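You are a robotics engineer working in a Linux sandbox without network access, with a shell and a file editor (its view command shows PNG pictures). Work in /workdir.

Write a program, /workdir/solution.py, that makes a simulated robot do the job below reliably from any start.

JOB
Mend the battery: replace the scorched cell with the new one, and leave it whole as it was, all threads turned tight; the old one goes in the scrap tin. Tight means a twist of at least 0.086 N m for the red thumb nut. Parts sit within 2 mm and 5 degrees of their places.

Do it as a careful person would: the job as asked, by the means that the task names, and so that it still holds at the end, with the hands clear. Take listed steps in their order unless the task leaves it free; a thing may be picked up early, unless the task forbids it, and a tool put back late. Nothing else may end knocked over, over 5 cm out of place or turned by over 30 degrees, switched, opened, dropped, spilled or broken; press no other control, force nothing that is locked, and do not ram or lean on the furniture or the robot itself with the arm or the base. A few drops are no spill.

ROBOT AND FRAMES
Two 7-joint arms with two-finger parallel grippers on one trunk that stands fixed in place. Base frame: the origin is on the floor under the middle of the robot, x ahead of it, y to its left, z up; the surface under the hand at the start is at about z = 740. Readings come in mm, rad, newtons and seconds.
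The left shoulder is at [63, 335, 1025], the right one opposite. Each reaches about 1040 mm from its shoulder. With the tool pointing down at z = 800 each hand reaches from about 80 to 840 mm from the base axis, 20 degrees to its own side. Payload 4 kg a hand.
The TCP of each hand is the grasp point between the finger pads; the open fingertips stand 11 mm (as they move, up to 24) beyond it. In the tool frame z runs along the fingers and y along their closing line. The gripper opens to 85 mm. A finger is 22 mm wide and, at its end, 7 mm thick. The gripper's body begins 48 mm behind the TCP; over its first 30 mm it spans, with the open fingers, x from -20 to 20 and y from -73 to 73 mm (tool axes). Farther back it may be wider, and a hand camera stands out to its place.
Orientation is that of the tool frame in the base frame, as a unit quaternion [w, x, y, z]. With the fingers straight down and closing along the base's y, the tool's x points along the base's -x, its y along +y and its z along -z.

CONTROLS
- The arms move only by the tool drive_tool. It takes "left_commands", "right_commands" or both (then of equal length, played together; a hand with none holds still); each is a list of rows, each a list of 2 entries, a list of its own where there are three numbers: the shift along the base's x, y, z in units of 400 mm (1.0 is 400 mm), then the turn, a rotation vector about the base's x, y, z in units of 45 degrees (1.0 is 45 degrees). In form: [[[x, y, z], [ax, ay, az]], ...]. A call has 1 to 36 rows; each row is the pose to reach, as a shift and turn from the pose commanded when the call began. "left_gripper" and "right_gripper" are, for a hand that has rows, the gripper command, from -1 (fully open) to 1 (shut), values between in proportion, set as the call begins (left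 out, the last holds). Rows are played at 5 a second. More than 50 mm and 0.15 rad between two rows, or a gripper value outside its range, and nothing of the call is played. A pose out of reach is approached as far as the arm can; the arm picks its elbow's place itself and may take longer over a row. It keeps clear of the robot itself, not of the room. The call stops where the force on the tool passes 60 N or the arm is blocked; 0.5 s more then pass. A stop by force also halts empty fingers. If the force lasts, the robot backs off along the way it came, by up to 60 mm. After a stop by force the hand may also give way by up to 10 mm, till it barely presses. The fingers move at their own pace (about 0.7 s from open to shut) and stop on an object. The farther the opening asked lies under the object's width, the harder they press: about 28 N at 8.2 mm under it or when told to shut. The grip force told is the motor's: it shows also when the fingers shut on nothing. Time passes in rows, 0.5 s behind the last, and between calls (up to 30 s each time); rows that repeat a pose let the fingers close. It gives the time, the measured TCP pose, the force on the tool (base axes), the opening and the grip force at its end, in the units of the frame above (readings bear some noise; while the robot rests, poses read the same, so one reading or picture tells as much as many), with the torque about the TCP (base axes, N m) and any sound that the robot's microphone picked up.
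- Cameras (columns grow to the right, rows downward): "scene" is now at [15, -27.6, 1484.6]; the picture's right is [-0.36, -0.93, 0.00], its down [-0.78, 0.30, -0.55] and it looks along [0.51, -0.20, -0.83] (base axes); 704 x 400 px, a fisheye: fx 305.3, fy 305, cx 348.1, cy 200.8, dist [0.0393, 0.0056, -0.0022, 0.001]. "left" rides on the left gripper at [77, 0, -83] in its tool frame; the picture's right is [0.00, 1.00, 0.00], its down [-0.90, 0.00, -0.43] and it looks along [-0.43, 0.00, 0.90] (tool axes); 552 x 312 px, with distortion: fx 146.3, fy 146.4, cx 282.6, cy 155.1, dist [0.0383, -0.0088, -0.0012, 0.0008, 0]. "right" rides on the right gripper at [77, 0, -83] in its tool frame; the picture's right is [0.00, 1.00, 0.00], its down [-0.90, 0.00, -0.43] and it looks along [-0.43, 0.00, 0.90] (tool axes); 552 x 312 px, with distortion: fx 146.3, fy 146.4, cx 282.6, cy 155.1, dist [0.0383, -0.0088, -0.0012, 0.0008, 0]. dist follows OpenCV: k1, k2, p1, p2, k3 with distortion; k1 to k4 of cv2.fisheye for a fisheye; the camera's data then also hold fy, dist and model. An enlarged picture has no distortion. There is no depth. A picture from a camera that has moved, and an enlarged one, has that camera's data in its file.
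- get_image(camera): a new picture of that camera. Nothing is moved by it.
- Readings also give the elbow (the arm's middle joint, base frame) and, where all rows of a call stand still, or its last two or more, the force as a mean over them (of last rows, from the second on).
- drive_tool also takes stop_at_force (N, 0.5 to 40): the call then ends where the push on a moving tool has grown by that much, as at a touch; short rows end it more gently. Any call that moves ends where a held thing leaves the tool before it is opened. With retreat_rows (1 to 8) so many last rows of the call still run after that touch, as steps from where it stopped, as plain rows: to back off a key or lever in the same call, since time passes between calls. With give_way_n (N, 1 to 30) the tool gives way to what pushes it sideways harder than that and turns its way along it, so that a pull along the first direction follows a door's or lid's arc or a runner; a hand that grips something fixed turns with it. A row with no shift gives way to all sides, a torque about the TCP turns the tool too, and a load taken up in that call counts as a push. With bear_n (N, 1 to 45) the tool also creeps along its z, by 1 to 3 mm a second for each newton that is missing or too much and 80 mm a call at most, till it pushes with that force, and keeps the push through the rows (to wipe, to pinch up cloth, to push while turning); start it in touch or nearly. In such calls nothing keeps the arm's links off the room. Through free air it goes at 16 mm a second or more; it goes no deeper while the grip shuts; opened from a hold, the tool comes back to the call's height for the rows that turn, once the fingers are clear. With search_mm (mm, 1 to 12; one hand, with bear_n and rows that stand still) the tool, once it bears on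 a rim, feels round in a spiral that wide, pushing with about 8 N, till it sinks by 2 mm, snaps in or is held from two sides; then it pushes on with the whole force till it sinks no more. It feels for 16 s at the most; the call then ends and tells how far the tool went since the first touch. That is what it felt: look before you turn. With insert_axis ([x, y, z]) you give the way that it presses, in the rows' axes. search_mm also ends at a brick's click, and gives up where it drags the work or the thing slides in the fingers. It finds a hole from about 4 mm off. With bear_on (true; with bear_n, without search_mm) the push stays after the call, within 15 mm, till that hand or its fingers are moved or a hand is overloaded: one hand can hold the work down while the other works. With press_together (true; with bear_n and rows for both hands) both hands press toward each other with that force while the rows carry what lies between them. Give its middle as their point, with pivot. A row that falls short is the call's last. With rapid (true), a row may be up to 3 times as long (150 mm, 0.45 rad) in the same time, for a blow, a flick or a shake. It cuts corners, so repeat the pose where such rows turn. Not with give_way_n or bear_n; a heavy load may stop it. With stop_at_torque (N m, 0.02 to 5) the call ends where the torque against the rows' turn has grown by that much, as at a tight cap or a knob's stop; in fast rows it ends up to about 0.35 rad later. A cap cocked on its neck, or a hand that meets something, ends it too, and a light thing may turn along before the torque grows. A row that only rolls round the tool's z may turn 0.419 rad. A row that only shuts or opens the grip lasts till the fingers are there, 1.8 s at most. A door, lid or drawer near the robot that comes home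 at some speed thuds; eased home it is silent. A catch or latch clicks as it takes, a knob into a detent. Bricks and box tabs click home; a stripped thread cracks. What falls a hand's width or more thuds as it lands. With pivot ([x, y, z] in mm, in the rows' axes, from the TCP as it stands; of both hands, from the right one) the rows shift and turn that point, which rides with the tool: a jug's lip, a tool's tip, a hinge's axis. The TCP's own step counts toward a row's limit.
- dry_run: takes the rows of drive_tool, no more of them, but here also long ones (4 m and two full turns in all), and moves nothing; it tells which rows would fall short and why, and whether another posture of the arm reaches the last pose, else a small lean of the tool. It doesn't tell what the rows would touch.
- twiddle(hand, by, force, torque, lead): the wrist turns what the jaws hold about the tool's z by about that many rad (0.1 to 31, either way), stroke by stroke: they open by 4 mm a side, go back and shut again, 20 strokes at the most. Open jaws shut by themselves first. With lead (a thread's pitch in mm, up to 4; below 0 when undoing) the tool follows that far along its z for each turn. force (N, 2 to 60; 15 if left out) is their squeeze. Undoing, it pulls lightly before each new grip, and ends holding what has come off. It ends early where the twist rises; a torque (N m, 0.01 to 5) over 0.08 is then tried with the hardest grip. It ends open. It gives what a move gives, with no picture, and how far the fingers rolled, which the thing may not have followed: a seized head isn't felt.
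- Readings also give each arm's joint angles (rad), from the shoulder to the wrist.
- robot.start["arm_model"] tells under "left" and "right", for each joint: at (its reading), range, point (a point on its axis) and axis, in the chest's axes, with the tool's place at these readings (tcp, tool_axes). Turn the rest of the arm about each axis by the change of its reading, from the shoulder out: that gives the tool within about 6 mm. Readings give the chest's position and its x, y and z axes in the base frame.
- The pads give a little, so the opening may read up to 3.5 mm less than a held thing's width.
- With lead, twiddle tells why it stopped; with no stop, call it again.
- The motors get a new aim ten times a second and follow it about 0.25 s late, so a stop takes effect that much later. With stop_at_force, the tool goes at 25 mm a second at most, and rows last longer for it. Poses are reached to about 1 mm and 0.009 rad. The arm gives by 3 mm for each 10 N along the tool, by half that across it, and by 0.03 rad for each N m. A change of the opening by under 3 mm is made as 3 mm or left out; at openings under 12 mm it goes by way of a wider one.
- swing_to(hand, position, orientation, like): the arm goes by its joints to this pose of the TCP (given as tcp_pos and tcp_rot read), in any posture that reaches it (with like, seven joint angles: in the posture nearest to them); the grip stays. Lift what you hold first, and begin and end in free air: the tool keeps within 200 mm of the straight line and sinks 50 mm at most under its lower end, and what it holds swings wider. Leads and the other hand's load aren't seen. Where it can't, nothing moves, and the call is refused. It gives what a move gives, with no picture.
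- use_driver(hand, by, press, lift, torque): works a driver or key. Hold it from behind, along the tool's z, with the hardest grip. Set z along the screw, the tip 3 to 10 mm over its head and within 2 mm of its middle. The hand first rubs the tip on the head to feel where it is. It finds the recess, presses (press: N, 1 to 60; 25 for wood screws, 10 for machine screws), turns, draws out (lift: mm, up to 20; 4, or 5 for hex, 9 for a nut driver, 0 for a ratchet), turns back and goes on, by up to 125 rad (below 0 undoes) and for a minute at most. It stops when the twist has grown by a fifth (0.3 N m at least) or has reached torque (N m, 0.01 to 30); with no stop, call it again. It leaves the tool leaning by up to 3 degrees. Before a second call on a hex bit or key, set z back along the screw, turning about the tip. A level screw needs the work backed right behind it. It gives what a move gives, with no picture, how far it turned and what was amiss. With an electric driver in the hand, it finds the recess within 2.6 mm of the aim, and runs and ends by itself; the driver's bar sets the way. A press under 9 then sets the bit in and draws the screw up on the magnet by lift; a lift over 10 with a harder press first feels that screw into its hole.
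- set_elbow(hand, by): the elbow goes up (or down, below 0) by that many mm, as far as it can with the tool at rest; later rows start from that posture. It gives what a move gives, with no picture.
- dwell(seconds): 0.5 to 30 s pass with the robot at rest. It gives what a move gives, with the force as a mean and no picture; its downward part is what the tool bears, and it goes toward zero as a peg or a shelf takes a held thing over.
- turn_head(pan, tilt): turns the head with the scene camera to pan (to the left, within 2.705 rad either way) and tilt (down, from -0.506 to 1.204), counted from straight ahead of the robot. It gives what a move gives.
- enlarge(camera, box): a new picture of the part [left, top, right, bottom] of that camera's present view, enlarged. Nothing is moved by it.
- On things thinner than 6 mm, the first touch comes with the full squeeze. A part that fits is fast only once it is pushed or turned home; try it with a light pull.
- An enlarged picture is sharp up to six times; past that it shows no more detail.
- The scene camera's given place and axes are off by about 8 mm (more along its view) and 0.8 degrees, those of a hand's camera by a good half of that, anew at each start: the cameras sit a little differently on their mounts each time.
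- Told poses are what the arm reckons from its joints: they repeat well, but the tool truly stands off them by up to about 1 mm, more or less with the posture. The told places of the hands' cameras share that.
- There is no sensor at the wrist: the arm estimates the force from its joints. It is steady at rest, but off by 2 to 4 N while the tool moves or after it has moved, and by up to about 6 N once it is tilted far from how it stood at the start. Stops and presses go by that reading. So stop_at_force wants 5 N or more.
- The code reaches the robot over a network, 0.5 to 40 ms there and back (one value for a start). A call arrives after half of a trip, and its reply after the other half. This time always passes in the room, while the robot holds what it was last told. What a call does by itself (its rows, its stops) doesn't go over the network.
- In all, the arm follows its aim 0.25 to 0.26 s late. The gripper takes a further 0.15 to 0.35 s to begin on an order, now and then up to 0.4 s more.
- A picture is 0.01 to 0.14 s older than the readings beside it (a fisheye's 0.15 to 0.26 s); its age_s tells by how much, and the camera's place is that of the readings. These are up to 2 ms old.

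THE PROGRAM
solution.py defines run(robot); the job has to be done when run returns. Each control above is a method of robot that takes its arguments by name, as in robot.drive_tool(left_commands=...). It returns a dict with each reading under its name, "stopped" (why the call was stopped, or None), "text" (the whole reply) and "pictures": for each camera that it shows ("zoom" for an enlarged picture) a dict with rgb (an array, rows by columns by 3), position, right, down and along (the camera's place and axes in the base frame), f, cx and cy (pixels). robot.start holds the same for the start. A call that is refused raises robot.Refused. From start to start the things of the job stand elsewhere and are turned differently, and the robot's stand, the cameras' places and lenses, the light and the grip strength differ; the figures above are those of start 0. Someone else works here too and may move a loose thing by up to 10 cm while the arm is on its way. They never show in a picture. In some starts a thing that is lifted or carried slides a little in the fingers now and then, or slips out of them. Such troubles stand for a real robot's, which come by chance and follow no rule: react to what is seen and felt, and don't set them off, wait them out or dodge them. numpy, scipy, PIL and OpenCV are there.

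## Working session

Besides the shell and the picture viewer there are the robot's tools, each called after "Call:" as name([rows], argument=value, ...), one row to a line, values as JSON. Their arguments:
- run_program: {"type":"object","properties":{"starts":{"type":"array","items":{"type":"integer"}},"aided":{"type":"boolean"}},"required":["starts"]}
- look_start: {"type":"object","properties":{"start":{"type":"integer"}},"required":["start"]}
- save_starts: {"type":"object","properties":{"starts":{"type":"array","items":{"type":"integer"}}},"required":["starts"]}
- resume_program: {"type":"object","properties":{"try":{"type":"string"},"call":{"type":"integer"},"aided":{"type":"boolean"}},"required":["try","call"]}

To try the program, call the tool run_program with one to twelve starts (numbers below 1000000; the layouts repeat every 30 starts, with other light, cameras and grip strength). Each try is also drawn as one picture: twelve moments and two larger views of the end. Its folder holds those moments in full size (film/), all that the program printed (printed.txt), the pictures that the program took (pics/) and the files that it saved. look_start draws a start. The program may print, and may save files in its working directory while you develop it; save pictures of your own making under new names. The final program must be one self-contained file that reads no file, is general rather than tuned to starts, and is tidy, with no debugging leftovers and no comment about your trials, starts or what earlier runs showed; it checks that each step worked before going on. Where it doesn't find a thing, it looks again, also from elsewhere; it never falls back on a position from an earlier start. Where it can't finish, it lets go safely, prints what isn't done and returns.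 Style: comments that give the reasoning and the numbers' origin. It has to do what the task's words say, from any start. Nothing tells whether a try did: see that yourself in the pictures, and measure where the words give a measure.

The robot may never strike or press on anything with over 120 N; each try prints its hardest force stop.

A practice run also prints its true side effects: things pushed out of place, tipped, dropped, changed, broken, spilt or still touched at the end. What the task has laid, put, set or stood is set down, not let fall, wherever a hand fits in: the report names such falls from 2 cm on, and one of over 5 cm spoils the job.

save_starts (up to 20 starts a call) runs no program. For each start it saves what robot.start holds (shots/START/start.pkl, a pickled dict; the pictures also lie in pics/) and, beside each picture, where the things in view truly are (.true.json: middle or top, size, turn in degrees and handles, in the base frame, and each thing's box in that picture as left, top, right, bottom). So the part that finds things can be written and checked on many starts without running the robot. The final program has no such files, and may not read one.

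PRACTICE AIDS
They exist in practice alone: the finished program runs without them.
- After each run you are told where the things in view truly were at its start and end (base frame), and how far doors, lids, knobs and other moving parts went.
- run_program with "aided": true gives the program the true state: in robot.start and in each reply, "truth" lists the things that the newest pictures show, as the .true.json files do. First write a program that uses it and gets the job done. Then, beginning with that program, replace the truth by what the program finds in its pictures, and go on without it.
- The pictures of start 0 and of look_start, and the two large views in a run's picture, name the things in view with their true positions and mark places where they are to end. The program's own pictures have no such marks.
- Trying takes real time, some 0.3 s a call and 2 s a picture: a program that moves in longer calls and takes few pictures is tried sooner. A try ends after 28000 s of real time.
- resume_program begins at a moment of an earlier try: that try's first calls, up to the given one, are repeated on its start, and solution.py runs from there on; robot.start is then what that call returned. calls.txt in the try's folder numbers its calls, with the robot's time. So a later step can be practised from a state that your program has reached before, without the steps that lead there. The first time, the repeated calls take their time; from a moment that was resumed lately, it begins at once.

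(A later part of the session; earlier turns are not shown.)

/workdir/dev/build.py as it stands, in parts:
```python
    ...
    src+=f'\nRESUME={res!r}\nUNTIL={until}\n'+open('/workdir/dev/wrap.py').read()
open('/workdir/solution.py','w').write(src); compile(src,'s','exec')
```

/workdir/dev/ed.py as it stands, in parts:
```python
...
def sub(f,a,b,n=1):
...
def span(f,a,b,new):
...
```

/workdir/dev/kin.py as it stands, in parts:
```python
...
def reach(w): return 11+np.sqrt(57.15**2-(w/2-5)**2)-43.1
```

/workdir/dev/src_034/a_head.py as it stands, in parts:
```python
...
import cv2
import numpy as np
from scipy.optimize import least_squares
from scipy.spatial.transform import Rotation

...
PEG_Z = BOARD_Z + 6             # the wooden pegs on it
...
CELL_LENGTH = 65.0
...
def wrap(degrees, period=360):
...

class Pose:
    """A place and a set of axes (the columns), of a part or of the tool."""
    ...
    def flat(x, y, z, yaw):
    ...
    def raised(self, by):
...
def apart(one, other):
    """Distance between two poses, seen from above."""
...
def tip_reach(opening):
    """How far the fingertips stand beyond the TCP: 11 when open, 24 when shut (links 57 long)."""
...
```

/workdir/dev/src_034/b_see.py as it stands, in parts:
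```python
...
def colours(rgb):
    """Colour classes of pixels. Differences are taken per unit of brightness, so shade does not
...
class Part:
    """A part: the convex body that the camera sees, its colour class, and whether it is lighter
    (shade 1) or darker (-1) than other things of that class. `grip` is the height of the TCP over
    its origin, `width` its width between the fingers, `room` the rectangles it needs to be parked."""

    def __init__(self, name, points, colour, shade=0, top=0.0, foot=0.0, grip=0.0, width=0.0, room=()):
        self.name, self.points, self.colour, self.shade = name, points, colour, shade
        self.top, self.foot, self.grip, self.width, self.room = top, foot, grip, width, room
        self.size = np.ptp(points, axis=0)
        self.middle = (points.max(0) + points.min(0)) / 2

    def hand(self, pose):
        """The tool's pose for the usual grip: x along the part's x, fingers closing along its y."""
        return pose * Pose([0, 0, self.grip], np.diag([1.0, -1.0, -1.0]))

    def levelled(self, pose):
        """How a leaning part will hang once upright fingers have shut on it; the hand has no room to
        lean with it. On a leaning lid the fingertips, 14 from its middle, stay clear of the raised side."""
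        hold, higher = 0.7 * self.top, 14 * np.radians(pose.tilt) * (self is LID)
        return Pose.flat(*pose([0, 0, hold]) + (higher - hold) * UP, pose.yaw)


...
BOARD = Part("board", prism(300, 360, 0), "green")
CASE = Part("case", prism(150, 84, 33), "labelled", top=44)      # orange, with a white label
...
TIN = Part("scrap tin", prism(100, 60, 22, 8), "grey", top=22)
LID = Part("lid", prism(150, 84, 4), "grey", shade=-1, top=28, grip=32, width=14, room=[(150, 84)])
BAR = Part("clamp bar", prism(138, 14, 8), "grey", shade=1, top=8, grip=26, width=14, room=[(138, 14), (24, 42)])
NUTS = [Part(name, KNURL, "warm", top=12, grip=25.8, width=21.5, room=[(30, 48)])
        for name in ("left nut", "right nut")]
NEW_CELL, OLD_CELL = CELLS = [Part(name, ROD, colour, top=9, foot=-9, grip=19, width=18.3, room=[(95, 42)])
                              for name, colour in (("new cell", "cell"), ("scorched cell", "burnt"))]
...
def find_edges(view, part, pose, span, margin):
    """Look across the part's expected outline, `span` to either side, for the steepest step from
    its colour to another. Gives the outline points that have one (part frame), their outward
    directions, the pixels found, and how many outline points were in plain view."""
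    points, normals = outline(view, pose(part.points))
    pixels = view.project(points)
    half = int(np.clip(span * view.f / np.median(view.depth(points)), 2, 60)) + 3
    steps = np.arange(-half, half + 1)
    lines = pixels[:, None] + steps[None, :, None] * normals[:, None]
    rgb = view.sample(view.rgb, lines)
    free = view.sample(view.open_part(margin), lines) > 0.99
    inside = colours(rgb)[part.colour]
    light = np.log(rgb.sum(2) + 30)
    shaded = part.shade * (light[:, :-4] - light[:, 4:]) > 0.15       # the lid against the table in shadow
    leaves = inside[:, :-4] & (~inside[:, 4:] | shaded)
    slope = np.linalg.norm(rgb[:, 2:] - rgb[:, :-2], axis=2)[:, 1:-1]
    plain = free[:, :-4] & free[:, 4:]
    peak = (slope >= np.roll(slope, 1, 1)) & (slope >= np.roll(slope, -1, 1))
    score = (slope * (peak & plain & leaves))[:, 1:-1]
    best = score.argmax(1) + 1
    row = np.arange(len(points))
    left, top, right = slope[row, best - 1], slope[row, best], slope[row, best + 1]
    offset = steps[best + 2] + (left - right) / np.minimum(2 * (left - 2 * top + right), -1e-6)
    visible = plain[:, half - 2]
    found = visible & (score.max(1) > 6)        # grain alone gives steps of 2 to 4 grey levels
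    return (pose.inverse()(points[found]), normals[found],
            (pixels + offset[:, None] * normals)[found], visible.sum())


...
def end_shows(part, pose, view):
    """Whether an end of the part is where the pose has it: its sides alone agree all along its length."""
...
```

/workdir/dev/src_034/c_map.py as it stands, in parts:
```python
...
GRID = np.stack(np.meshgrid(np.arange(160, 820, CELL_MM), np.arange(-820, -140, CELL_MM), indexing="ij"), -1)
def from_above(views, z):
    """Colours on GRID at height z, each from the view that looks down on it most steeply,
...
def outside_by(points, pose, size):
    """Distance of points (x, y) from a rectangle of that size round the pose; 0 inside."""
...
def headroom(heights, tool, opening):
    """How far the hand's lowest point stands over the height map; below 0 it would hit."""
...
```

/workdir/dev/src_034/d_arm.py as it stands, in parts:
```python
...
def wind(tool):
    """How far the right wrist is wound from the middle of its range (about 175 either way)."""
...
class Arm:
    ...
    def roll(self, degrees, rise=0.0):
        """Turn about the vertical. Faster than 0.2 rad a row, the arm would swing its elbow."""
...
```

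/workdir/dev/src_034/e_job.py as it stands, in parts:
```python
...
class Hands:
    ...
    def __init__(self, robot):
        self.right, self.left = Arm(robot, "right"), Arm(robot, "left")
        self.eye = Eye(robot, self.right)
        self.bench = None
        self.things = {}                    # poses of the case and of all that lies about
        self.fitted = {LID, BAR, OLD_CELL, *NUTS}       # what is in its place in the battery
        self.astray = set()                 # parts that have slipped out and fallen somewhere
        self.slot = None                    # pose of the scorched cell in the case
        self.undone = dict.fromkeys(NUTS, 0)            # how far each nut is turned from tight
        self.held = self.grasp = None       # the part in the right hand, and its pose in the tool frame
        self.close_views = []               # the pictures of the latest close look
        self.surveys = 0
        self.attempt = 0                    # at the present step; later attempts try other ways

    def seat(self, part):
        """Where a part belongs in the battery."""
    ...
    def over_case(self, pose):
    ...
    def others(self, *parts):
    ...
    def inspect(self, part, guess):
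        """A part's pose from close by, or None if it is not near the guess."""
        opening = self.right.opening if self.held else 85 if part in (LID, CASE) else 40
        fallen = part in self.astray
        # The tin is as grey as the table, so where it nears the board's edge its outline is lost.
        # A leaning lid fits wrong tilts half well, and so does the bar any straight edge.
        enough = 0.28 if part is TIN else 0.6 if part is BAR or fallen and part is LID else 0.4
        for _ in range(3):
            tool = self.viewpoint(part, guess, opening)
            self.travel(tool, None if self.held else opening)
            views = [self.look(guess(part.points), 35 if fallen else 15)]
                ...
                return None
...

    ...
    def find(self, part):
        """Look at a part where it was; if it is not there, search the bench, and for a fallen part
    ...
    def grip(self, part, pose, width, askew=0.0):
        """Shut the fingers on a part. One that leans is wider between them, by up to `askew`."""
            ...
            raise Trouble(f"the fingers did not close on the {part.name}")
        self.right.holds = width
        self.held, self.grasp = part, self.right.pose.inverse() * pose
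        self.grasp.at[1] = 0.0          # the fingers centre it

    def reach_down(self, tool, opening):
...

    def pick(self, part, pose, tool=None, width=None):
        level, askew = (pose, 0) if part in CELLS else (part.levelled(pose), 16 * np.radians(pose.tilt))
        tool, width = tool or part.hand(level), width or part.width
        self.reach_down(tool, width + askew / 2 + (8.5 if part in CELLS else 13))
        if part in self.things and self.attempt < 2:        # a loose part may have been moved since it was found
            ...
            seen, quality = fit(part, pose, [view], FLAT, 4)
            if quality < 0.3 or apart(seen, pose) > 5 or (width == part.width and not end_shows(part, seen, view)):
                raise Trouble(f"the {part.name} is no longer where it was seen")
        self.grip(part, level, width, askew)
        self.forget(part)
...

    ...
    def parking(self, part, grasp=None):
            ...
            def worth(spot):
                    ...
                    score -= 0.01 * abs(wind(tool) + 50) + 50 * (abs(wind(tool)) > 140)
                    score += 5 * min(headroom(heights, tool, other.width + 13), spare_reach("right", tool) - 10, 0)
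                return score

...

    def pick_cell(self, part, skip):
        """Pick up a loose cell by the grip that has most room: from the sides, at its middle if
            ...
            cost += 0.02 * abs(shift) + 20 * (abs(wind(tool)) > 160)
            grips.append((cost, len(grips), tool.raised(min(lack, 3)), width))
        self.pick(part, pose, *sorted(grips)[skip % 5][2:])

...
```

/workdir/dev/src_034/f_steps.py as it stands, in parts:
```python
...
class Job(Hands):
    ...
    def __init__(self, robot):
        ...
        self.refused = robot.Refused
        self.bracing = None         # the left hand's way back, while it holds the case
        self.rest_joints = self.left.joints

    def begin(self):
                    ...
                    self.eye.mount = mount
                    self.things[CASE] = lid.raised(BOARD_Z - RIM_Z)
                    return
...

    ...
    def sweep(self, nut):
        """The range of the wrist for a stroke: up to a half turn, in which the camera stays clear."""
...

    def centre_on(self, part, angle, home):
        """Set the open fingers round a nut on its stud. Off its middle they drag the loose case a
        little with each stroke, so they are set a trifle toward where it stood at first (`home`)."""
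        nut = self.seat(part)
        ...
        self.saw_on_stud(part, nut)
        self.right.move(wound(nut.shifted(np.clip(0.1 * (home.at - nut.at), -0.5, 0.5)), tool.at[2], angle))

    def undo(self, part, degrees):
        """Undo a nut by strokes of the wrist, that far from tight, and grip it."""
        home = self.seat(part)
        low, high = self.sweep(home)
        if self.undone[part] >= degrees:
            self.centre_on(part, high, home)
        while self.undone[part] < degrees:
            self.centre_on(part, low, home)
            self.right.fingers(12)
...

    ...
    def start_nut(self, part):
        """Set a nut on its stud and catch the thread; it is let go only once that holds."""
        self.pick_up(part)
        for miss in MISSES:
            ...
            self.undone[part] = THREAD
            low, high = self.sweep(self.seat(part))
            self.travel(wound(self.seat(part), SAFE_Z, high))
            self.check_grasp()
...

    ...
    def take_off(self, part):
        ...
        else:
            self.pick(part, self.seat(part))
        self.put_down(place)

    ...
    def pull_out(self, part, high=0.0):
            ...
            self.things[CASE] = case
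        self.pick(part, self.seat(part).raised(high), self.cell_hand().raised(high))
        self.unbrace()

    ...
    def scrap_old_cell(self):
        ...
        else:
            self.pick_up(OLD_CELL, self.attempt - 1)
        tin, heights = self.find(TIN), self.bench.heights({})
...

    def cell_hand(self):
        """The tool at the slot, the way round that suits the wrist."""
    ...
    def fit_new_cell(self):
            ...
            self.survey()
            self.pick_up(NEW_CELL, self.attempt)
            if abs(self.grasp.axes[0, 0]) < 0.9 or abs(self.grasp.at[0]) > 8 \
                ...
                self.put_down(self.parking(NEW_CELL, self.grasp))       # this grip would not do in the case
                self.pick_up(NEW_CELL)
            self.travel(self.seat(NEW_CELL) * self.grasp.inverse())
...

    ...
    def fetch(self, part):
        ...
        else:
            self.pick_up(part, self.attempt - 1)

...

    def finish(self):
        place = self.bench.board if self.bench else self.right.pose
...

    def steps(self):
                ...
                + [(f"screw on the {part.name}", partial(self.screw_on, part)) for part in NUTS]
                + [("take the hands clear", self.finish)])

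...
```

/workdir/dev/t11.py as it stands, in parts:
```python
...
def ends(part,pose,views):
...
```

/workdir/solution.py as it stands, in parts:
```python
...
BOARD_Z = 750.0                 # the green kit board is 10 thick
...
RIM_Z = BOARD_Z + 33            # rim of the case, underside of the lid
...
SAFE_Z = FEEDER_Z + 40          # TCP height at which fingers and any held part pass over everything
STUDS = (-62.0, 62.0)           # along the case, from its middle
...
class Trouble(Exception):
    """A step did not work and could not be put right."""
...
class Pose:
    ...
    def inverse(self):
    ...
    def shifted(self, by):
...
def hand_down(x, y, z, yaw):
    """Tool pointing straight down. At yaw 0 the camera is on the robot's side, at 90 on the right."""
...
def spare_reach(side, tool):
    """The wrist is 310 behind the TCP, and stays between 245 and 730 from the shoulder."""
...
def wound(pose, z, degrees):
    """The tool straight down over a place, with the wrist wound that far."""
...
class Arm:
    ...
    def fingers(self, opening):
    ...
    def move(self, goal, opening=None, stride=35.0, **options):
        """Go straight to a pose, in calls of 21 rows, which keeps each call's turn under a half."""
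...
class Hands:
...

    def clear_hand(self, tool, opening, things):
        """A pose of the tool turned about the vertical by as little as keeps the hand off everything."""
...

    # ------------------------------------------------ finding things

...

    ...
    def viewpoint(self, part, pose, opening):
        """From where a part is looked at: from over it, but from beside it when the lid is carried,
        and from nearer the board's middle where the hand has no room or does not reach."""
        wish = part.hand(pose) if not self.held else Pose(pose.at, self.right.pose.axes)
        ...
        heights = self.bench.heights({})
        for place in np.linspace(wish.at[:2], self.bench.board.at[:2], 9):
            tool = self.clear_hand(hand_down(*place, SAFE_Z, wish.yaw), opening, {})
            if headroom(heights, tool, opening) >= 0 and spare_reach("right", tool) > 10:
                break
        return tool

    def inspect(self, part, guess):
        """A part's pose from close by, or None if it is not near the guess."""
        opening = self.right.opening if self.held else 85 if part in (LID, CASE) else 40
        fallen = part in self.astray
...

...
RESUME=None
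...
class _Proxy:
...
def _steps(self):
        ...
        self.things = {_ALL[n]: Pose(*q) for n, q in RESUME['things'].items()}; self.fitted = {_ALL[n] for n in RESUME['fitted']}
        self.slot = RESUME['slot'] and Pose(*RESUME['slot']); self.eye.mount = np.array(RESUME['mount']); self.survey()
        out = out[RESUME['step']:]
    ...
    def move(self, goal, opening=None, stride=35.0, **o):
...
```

```bash
cd /workdir && cat > /tmp/e1.py <<'E'
exec(open('dev/ed.py').read())
sub(A,"import numpy as np\n","import numpy as np\nfrom scipy.ndimage import binary_opening\n")
sub(B,"""    leaves = inside[:, :-4] & (~inside[:, 4:] | shaded)
""","""    stays = inside & np.roll(inside, -2, 1) if part in NUTS else inside     # their bright red bleeds outward
    leaves = inside[:, :-4] & (~stays[:, 4:] | shaded)
""")
sub(B,'''        lean with it. On a leaning lid the fingertips, 14 from its middle, stay clear of the raised side."""
        hold, higher''','''        lean with it. On a leaning lid the fingertips, 14 from its middle, stay clear of the raised side."""
        if self in CELLS:       # only its axis can slope, and there the hand follows
            return pose
        hold, higher''')
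sub(B,'''    def levelled(self, pose):''','''    def grips(self):
        """Other ways to take it, as turns of the hand and shifts along it; a cell also by its ends."""
        shifts = (0, -6, 6, -14, 14, -22, 22)
        if self in CELLS:
            return [*product((0, 180), shifts), (90, 0), (-90, 0)]
        return [*product(range(-180, 180, 30) if self in NUTS else (0,), shifts if self is BAR else (0,))]

    def levelled(self, pose):''')
sub(E,"""        self.surveys = 0
""","""        self.failed = []                    # the tool's poses in grips that have just failed
        self.surveys = 0
""")
sub(E,"""        enough = 0.28 if part is TIN else 0.6 if part is BAR or fallen and part is LID else 0.4
""","""        enough = 0.28 if part is TIN else 0.6 if part is BAR or fallen and part is LID else 0.4
""")
sub(E,"""        self.right.holds = width
        self.held, self.grasp""","""        self.right.holds = width
        if part in NUTS:                # being round, it may count as turned like the hand
            pose = Pose.flat(*pose.at, self.right.pose.yaw + 180)
        self.held, self.grasp""")
span(E,"    def pick(self, part","        self.reach_down(tool, width + askew",'''    def pick(self, part, pose, tool, width):
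        askew = 0 if part in CELLS else 16 * np.radians(pose.tilt)
''')
sub(E,"""            if quality < 0.3 or apart(seen, pose) > 5 or (width == part.width and not end_shows(part, seen, view)):
""","""            enough = 0.15 if part in NUTS else 0.3          # a nut may be half hidden by the case
            if quality < enough or apart(seen, pose) > 5 or width == part.width and not end_shows(part, seen, view):
""")
sub(E,"self.grip(part, level, width, askew)","self.grip(part, part.levelled(pose), width, askew)")
s=open(E).read(); s=s[:s.index("    def pick_cell(")]+'''    def clutter(self, part, pose):
        """The height map round a part that has just been found, with the pegs that showed beside it."""
        things = self.others(part, CASE) if self.over_case(pose) else self.others(part)
        heights = self.bench.heights(things, pose(part.points))
        rgb, seen = from_above(self.close_views[:1], PEG_Z)
        pegs = seen & colours(rgb)["grey"] & (outside_by(GRID, self.bench.board, BOARD.size - 8) == 0)
        # The part's own edge blurs into a thin grey line.
        pegs = binary_opening(pegs & (outside_by(GRID, pose, part.size) > 0), np.ones((2, 2)))
        return np.where(pegs, np.maximum(heights, PEG_Z), heights)

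    def pick_up(self, part):
        """Take a part from wherever it lies, by the grip that has most room and is nearest the usual one."""
        pose = self.find(part)
        heights, grips = self.clutter(part, pose), []
        level = Pose.flat(*pose.at, self.right.pose.yaw + 180) if part in NUTS else part.levelled(pose)
        for turn, shift in part.grips():
            width = CELL_LENGTH if part in CELLS and turn % 180 else part.width
            tool = part.hand(level * Pose.flat(shift, 0, tip_reach(width) - tip_reach(part.width), turn))
            # Up to 3 higher, the fingertips still reach 2 below a cell's axis, and 3 down the bar.
            lack = max(0.5 - min(headroom(heights, tool, opening) for opening in (width, width + 12)), 0)
            cost = min(lack, 3) + 10 * np.log1p(max(lack - 3, 0)) + 20 * (abs(wind(tool)) > 160)
            cost += (abs(turn) / 90 if part in NUTS else 2 * (turn != 0)) + 2 * (abs(shift) > 6) + 0.02 * abs(shift)
            cost += 8 * sum(apart(tool, old) < 4 and abs(wrap(tool.yaw - old.yaw, 180)) < 40 for old in self.failed)
            grips.append((cost, len(grips), tool.raised(min(lack, 3) * (part is not LID)), width))
        tool, width = min(grips)[2:]
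        self.failed.append(tool)
        self.pick(part, pose, tool, width)
        self.failed.clear()
'''
open(E,'w').write(s)
sub(F,"self.pick(part, self.seat(part))","self.pick(part, self.seat(part), part.hand(self.seat(part)), part.width)")
sub(F,"self.cell_hand().raised(high))","self.cell_hand().raised(high), part.width)")
sub(F,"self.pick_up(OLD_CELL, self.attempt - 1)","self.pick_up(OLD_CELL)")
sub(F,"self.pick_up(NEW_CELL, self.attempt)","self.pick_up(NEW_CELL)")
sub(F,"self.pick_up(part, self.attempt - 1)","self.pick_up(part)")
E
python3 /tmp/e1.py && cat dev/ed.py && sed -n '/def pick(self/,/def lower/p' src/e_job.py && grep -n 'pick' src/f_steps.py
```

```text
A,B,C,D,E,F,W='src/a_head.py','src/b_see.py','src/c_map.py','src/d_arm.py','src/e_job.py','src/f_steps.py','dev/wrap.py'
def sub(f,a,b,n=1):
    s=open(f).read(); assert s.count(a)>=1,(f,a); assert n==0 or s.count(a)==n,(f,a,s.count(a)); open(f,'w').write(s.replace(a,b))
def span(f,a,b,new):
    s=open(f).read(); i=s.index(a); j=s.index(b,i) if b else len(s); open(f,'w').write(s[:i]+new+s[j:])
    def pick(self, part, pose, tool, width):
        askew = 0 if part in CELLS else 16 * np.radians(pose.tilt)
        self.reach_down(tool, width + askew / 2 + (8.5 if part in CELLS else 13))
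        if part in self.things and self.attempt < 2:        # a loose part may have been moved since it was found
            view = self.look(pose(part.points), 10)
            seen, quality = fit(part, pose, [view], FLAT, 4)
            enough = 0.15 if part in NUTS else 0.3          # a nut may be half hidden by the case
            if quality < enough or apart(seen, pose) > 5 or width == part.width and not end_shows(part, seen, view):
                raise Trouble(f"the {part.name} is no longer where it was seen")
        self.grip(part, part.levelled(pose), width, askew)
        self.forget(part)
        self.right.move(self.right.pose.raised(24), stride=2.5)     # slowly off studs and out of clips
        self.rise()

    def lower(self, goal, approach, guard=9.0):
138:        self.pick_up(part)
202:            self.pick(part, self.seat(part), part.hand(self.seat(part)), part.width)
209:        self.pick_up(part)
294:        self.pick(part, self.seat(part).raised(high), self.cell_hand().raised(high), part.width)
312:            self.pick_up(OLD_CELL)
332:            self.pick_up(NEW_CELL)
336:                self.pick_up(NEW_CELL)
390:            self.pick_up(part)
```

```bash
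cd /workdir && cat > /tmp/e2.py <<'E'
exec(open('dev/ed.py').read())
sub(B,'''    its origin, `width` its width between the fingers, `room` the rectangles it needs to be parked."""

    def __init__(self, name, points, colour, shade=0, top=0.0, foot=0.0, grip=0.0, width=0.0, room=()):
        self.name, self.points, self.colour, self.shade = name, points, colour, shade
        self.top, self.foot, self.grip, self.width, self.room = top, foot, grip, width, room
''','''    its origin, `width` its width between the fingers, `gap` how much wider they come down, and
    `room` the rectangles it needs to be parked."""

    def __init__(self, name, points, colour, shade=0, top=0.0, foot=0.0, grip=0.0, width=0.0, gap=13.0, room=()):
        self.name, self.points, self.colour, self.shade = name, points, colour, shade
        self.top, self.foot, self.grip, self.width, self.gap, self.room = top, foot, grip, width, gap, room
''')
sub(B,"grip=19, width=18.3, room=[(95, 42)])","grip=19, width=18.3, gap=8.5, room=[(95, 42)])")
sub(E,"width + askew / 2 + (8.5 if part in CELLS else 13))","width + askew / 2 + part.gap)")
sub(E,"for opening in (width, width + 12)), 0)","for opening in (width, width + part.gap + 1.5)), 0)")
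sub(E,"tool.raised(min(lack, 3) * (part is not LID))","tool.raised(min(lack, 3))")
sub(E,"other.width + 13)","other.width + other.gap)")
E
python3 /tmp/e2.py && awk 'length>120{print FILENAME": "FNR": "length}' src/*.py; grep -n "clear_hand" src/*.py
```

```text
src/e_job.py: 255: 122
src/e_job.py:82:    def clear_hand(self, tool, opening, things):
src/e_job.py:118:            tool = self.clear_hand(hand_down(*place, SAFE_Z, wish.yaw), opening, {})
```

```bash
cd /workdir && cat > /tmp/e3.py <<'E'
exec(open('dev/ed.py').read())
span(E,"    def clear_hand(","    # ------------------------------------------------ finding things","")
span(E,"        for place in np.linspace(wish.at[:2]","    def inspect(",'''        for place in np.linspace(wish.at[:2], self.bench.board.at[:2], 9):
            tools = [hand_down(*place, SAFE_Z, wish.yaw + turn) for turn in sorted(range(-180, 180, 15), key=abs)]
            tool = max((tool for tool in tools if abs(wind(tool)) < 150),
                       key=lambda tool: min(headroom(heights, tool, opening), 0))
            if headroom(heights, tool, opening) >= 0 and spare_reach("right", tool) > 10:
                break
        return tool

''')
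sub(E,'''        and from nearer the board's middle where the hand has no room or does not reach."""''','''        and turned or from nearer the board's middle where the hand has no room or does not reach."""''')
sub(E,"""                    score += 5 * min(headroom(heights, tool, other.width + other.gap), spare_reach("right", tool) - 10, 0)
""","""                    room = headroom(heights, tool, other.width + other.gap)
                    score += 5 * min(room, spare_reach("right", tool) - 10, 0)
""")
sub(F,"""        self.bracing = None         # the left""","""        self.home = None            # where the case stood at first
        self.bracing = None         # the left""")
sub(F,"self.things[CASE] = lid.raised(BOARD_Z - RIM_Z)","self.home = self.things[CASE] = lid.raised(BOARD_Z - RIM_Z)")
sub(F,"def centre_on(self, part, angle, home):","def centre_on(self, part, angle):")
sub(F,"toward where it stood at first (`home`).","toward where it stood at first.")
sub(F,"""        self.right.move(wound(nut.shifted(np.clip(0.1 * (home.at - nut.at), -0.5, 0.5)), tool.at[2], angle))
""","""        back = self.home([STUDS[NUTS.index(part)], 0, 0]) - nut.at
        self.right.move(wound(nut.shifted(np.clip(0.1 * back, -0.5, 0.5)), tool.at[2], angle))
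""")
sub(F,"""        home = self.seat(part)
        low, high = self.sweep(home)
""","""        low, high = self.sweep(self.seat(part))
""",2)
sub(F,"high, home)","high)",2); sub(F,"low, home)","low)")
sub(F,"""    def finish(self):""",'''    def set_back(self):
        """If turning the nuts has dragged the case by over half of what is allowed, slide it back."""
        for _ in range(3):
            case = self.find(CASE)
            if apart(case, self.home) < 25 and abs(wrap(case.yaw - self.home.yaw)) < 15:
                return
            self.reach_down(LID.hand(self.seat(LID)), LID.width + LID.gap)
            self.right.fingers(0)
            self.right.move(self.home * case.inverse() * self.right.pose, stride=3)
            self.things[CASE] = self.home
            self.right.fingers(LID.width + LID.gap)
        raise Trouble("the case does not go back to its place")

    def finish(self):''')
sub(F,"""[("take the hands clear", self.finish)])""","""[("leave the battery in its place", self.set_back), ("take the hands clear", self.finish)])""")
sub(W,"self.eye.mount = np.array(RESUME['mount']);","self.eye.mount = np.array(RESUME['mount']); self.home = self.things[CASE];")
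E
python3 /tmp/e3.py && awk 'length>120{print FILENAME": "FNR": "length}' src/*.py; grep -n "home" src/f_steps.py; python3 dev/build.py dev && python3 -m pyflakes solution.py 2>/dev/null | head
```

```text
15:        self.home = None            # where the case stood at first
39:                    self.home = self.things[CASE] = lid.raised(BOARD_Z - RIM_Z)
85:        back = self.home([STUDS[NUTS.index(part)], 0, 0]) - nut.at
344:        high = self.press_home()
353:    def press_home(self):
412:            if apart(case, self.home) < 25 and abs(wrap(case.yaw - self.home.yaw)) < 15:
416:            self.right.move(self.home * case.inverse() * self.right.pose, stride=3)
417:            self.things[CASE] = self.home
```

```bash
cd /workdir && cat > /tmp/e4.py <<'E'
exec(open('dev/ed.py').read())
sub(F,"self.right.pose, stride=3)","self.right.pose, stride=3, stop_at_force=20)")
E
python3 /tmp/e4.py; python3 dev/build.py resume 034_start137 12 && python3 - <<'E'
import pickle
h=pickle.load(open('/workdir/runs/034_start137/state2.pkl','rb'))['things']['case']
s=open('/workdir/solution.py').read().replace("self.home = self.things[CASE]; ","self.home = Pose(*%r); "%(h,))
open('/workdir/solution.py','w').write(s)
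E
grep -c "self.home = Pose" solution.py
```

```text
call 597
1
```

Call:
resume_program(try="034_start137", call=597, aided=true)

```text
start 137: the program ran to its end; ended at 1208 s after 17 calls; force stops 0; side effects: none; picture: runs/035_start137/film.png
truly, at the start (base frame, mm): battery case middle [495.0, -547.0, 772.0], turned -81.0 degrees; battery case lid middle [495.0, -547.0, 797.0], turned -81.0 degrees; cell middle [600.0, -539.0, 759.0], turned 2.0 degrees; red thumb nut middle [486.0, -485.0, 793.0], turned -81.0 degrees; red thumb nut middle [504.0, -608.0, 793.0], turned -81.0 degrees; scrap tin top [482.0, -364.0, 754.0], turned 32.0 degrees; mailer front wall middle [387.0, 0.0, 741.0], turned to 0.0 degrees (shut 90.0, open 0.0); mailer right front ear middle [388.0, -110.0, 741.0], turned to -0.0 degrees (shut 90.0, open 0.0); mailer middle [475.0, 0.0, 741.0], turned -90.0 degrees; mailer right outer wall middle [475.0, -120.0, 741.0], turned to -0.0 degrees (shut 90.0, open 0.0); mailer left front ear middle [388.0, 110.0, 741.0], turned to -0.0 degrees (shut 90.0, open 0.0); mailer right wall top middle [475.0, -155.0, 741.0], turned to 0.0 degrees (shut 90.0, open 0.0); mailer right inner wall middle [475.0, -189.0, 741.0], turned to 0.0 degrees (shut 90.0, open 0.0); mailer left outer wall middle [475.0, 120.0, 741.0], turned to -0.0 degrees (shut 90.0, open 0.0); mailer back wall middle [563.0, 0.0, 741.0], turned to -0.0 degrees (shut 90.0, open 0.0); mailer right back ear middle [562.0, -110.0, 741.0], turned to 0.0 degrees (shut 90.0, open 0.0)
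truly, at the end (base frame, mm): battery case middle [495.0, -547.0, 772.0], turned -82.0 degrees; battery case lid middle [495.0, -547.0, 797.0], turned -81.0 degrees; cell middle [495.0, -547.0, 765.0], turned -81.0 degrees; red thumb nut middle [486.0, -486.0, 793.0], turned 167.0 degrees; red thumb nut middle [504.0, -608.0, 793.0], turned -179.0 degrees; scorched cell middle [480.0, -361.0, 763.0], turned -58.0 degrees; scrap tin top [481.0, -363.0, 754.0], turned 32.0 degrees; green kit board middle [549.0, -499.0, 748.0], turned -89.0 degrees; scrap tin middle [481.0, -363.0, 761.0], turned 32.0 degrees; mailer left front ear middle [388.0, 110.0, 741.0], turned to -0.0 degrees (shut 90.0, open 0.0); label middle [575.0, -240.0, 816.0], turned -90.0 degrees; mailer front wall middle [387.0, 0.0, 741.0], turned to 0.0 degrees (shut 90.0, open 0.0); mailer left outer wall middle [475.0, 120.0, 741.0], turned to -0.0 degrees (shut 90.0, open 0.0); mailer left wall top middle [475.0, 155.0, 741.0], turned to 0.0 degrees (shut 90.0, open 0.0); mailer left inner wall middle [475.0, 189.0, 741.0], turned to 0.0 degrees (shut 90.0, open 0.0); battery leaflet middle [837.0, -453.0, 873.0], turned -92.0 degrees
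truly, parts that move: mailer front wall turns from 90 (shut) to 0 (open) degrees: 0 at the start, 0 to 0 on the way, 0 at the end; mailer right front ear turns from 90 (shut) to 0 (open) degrees: -0 at the start, -0 to -0 on the way, -0 at the end; mailer right outer wall turns from 90 (shut) to 0 (open) degrees: -0 at the start, -0 to -0 on the way, -0 at the end; mailer left front ear turns from 90 (shut) to 0 (open) degrees: -0 at the start, -0 to -0 on the way, -0 at the end; mailer right wall top turns from 90 (shut) to 0 (open) degrees: 0 at the start, 0 to 0 on the way, 0 at the end; mailer right inner wall turns from 90 (shut) to 0 (open) degrees: 0 at the start, 0 to 0 on the way, 0 at the end; mailer left outer wall turns from 90 (shut) to 0 (open) degrees: -0 at the start, -0 to -0 on the way, -0 at the end; mailer back wall turns from 90 (shut) to 0 (open) degrees: -0 at the start, -0 to -0 on the way, -0 at the end
The battery is mended.
```

```bash
cd /workdir && grep -v '     T ' runs/035_start137/log.txt | cut -c1-170 | tail -32; grep -o 'case [-0-9]* [-0-9]* [0-9]* y[-0-9]*' runs/035_start137/log.txt | uniq
```

```text
  > survey
 599 1189s r drive 469.9 -350.1 1020.2 y90.2 t0.2 w85.0 F [ 2.3 -2.6 -1.4] j7 -82 ey -318   
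 601 1191s r drive 469.7 -490.3 1019.4 y89.8 t0.2 w85.0 F [ 0.9  0.2 -1.2] j7 -62 ey -354   
     fit board [600, 602] 549.2 -499.6 750.0 y1.9 t0.0 d [-0.2 -0.1  0. ] q0.60
==== 12 leave the battery in its place attempt 0 call 602 t 1190.9
  > find case
 603 1193s r drive 468.7 -537.4 855.8 y85.6 t0.2 w85.0 F [ 3.  -0.4 -1.2] j7 -55 ey -394   
     fit lid [604] 471.3 -536.5 783.0 y-96.0 t0.0 d [-0.8  2.9  0. ] q0.90
  < find 471.3 -536.5 750.0 y-96.0 t0.0
 605 1195s r drive 471.5 -536.0 856.5 y84.0 t0.2 w26.9 F [ 1.9  0.1 -1.7] j7 -56 ey -392   
 606 1197s r drive 470.6 -536.7 824.2 y84.0 t0.0 w26.9 F [ 2.1 -2.5 -0.4] j7 -55 ey -400 g9.0  
 607 1198s r drive 471.7 -535.9 815.9 y84.0 t0.0 w26.9 F [ 1.1 -1.   0.2] j7 -55 ey -402 g9.0  
 608 1200s r drive 471.4 -535.9 815.9 y84.0 t0.0 w14.0 F [ 0.2 -0.8  0.2] j7 -55 ey -402   
 609 1202s r drive 495.1 -545.8 815.6 y98.9 t0.2 w14.0 F [ 0.4  0.2 -0.8] j7 -44 ey -416 g20  
 610 1204s r drive 495.1 -545.8 815.6 y98.9 t0.1 w26.9 F [ 1.1 -0.6 -0.6] j7 -44 ey -416   
  > find case
 611 1205s r drive 495.1 -545.8 855.9 y98.9 t0.1 w26.9 F [ 2.8 -1.4 -0.8] j7 -45 ey -407   
 612 1206s r drive 494.5 -547.0 856.0 y98.9 t0.2 w85.0 F [ 2.5 -2.3 -0.9] j7 -45 ey -407   
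     fit lid [613] 494.5 -546.1 783.0 y-81.1 t0.0 d [-0.2  0.2  0. ] q0.89
  < find 494.5 -546.1 750.0 y-81.1 t0.0
==== 13 take the hands clear attempt 0 call 613 t 1206.2
 614 1208s r drive 548.9 -499.1 1020.5 y90.0 t0.2 w85.0 F [ 1.8 -1.5 -0.7] j7 -63 ey -366   
case 472 -537 772 y-96
case 471 -537 772 y-96
case 495 -547 772 y-82
```

```bash
cd /workdir && python3 dev/build.py dev && cp -r src dev/src_036
```

```text
(no output)
```

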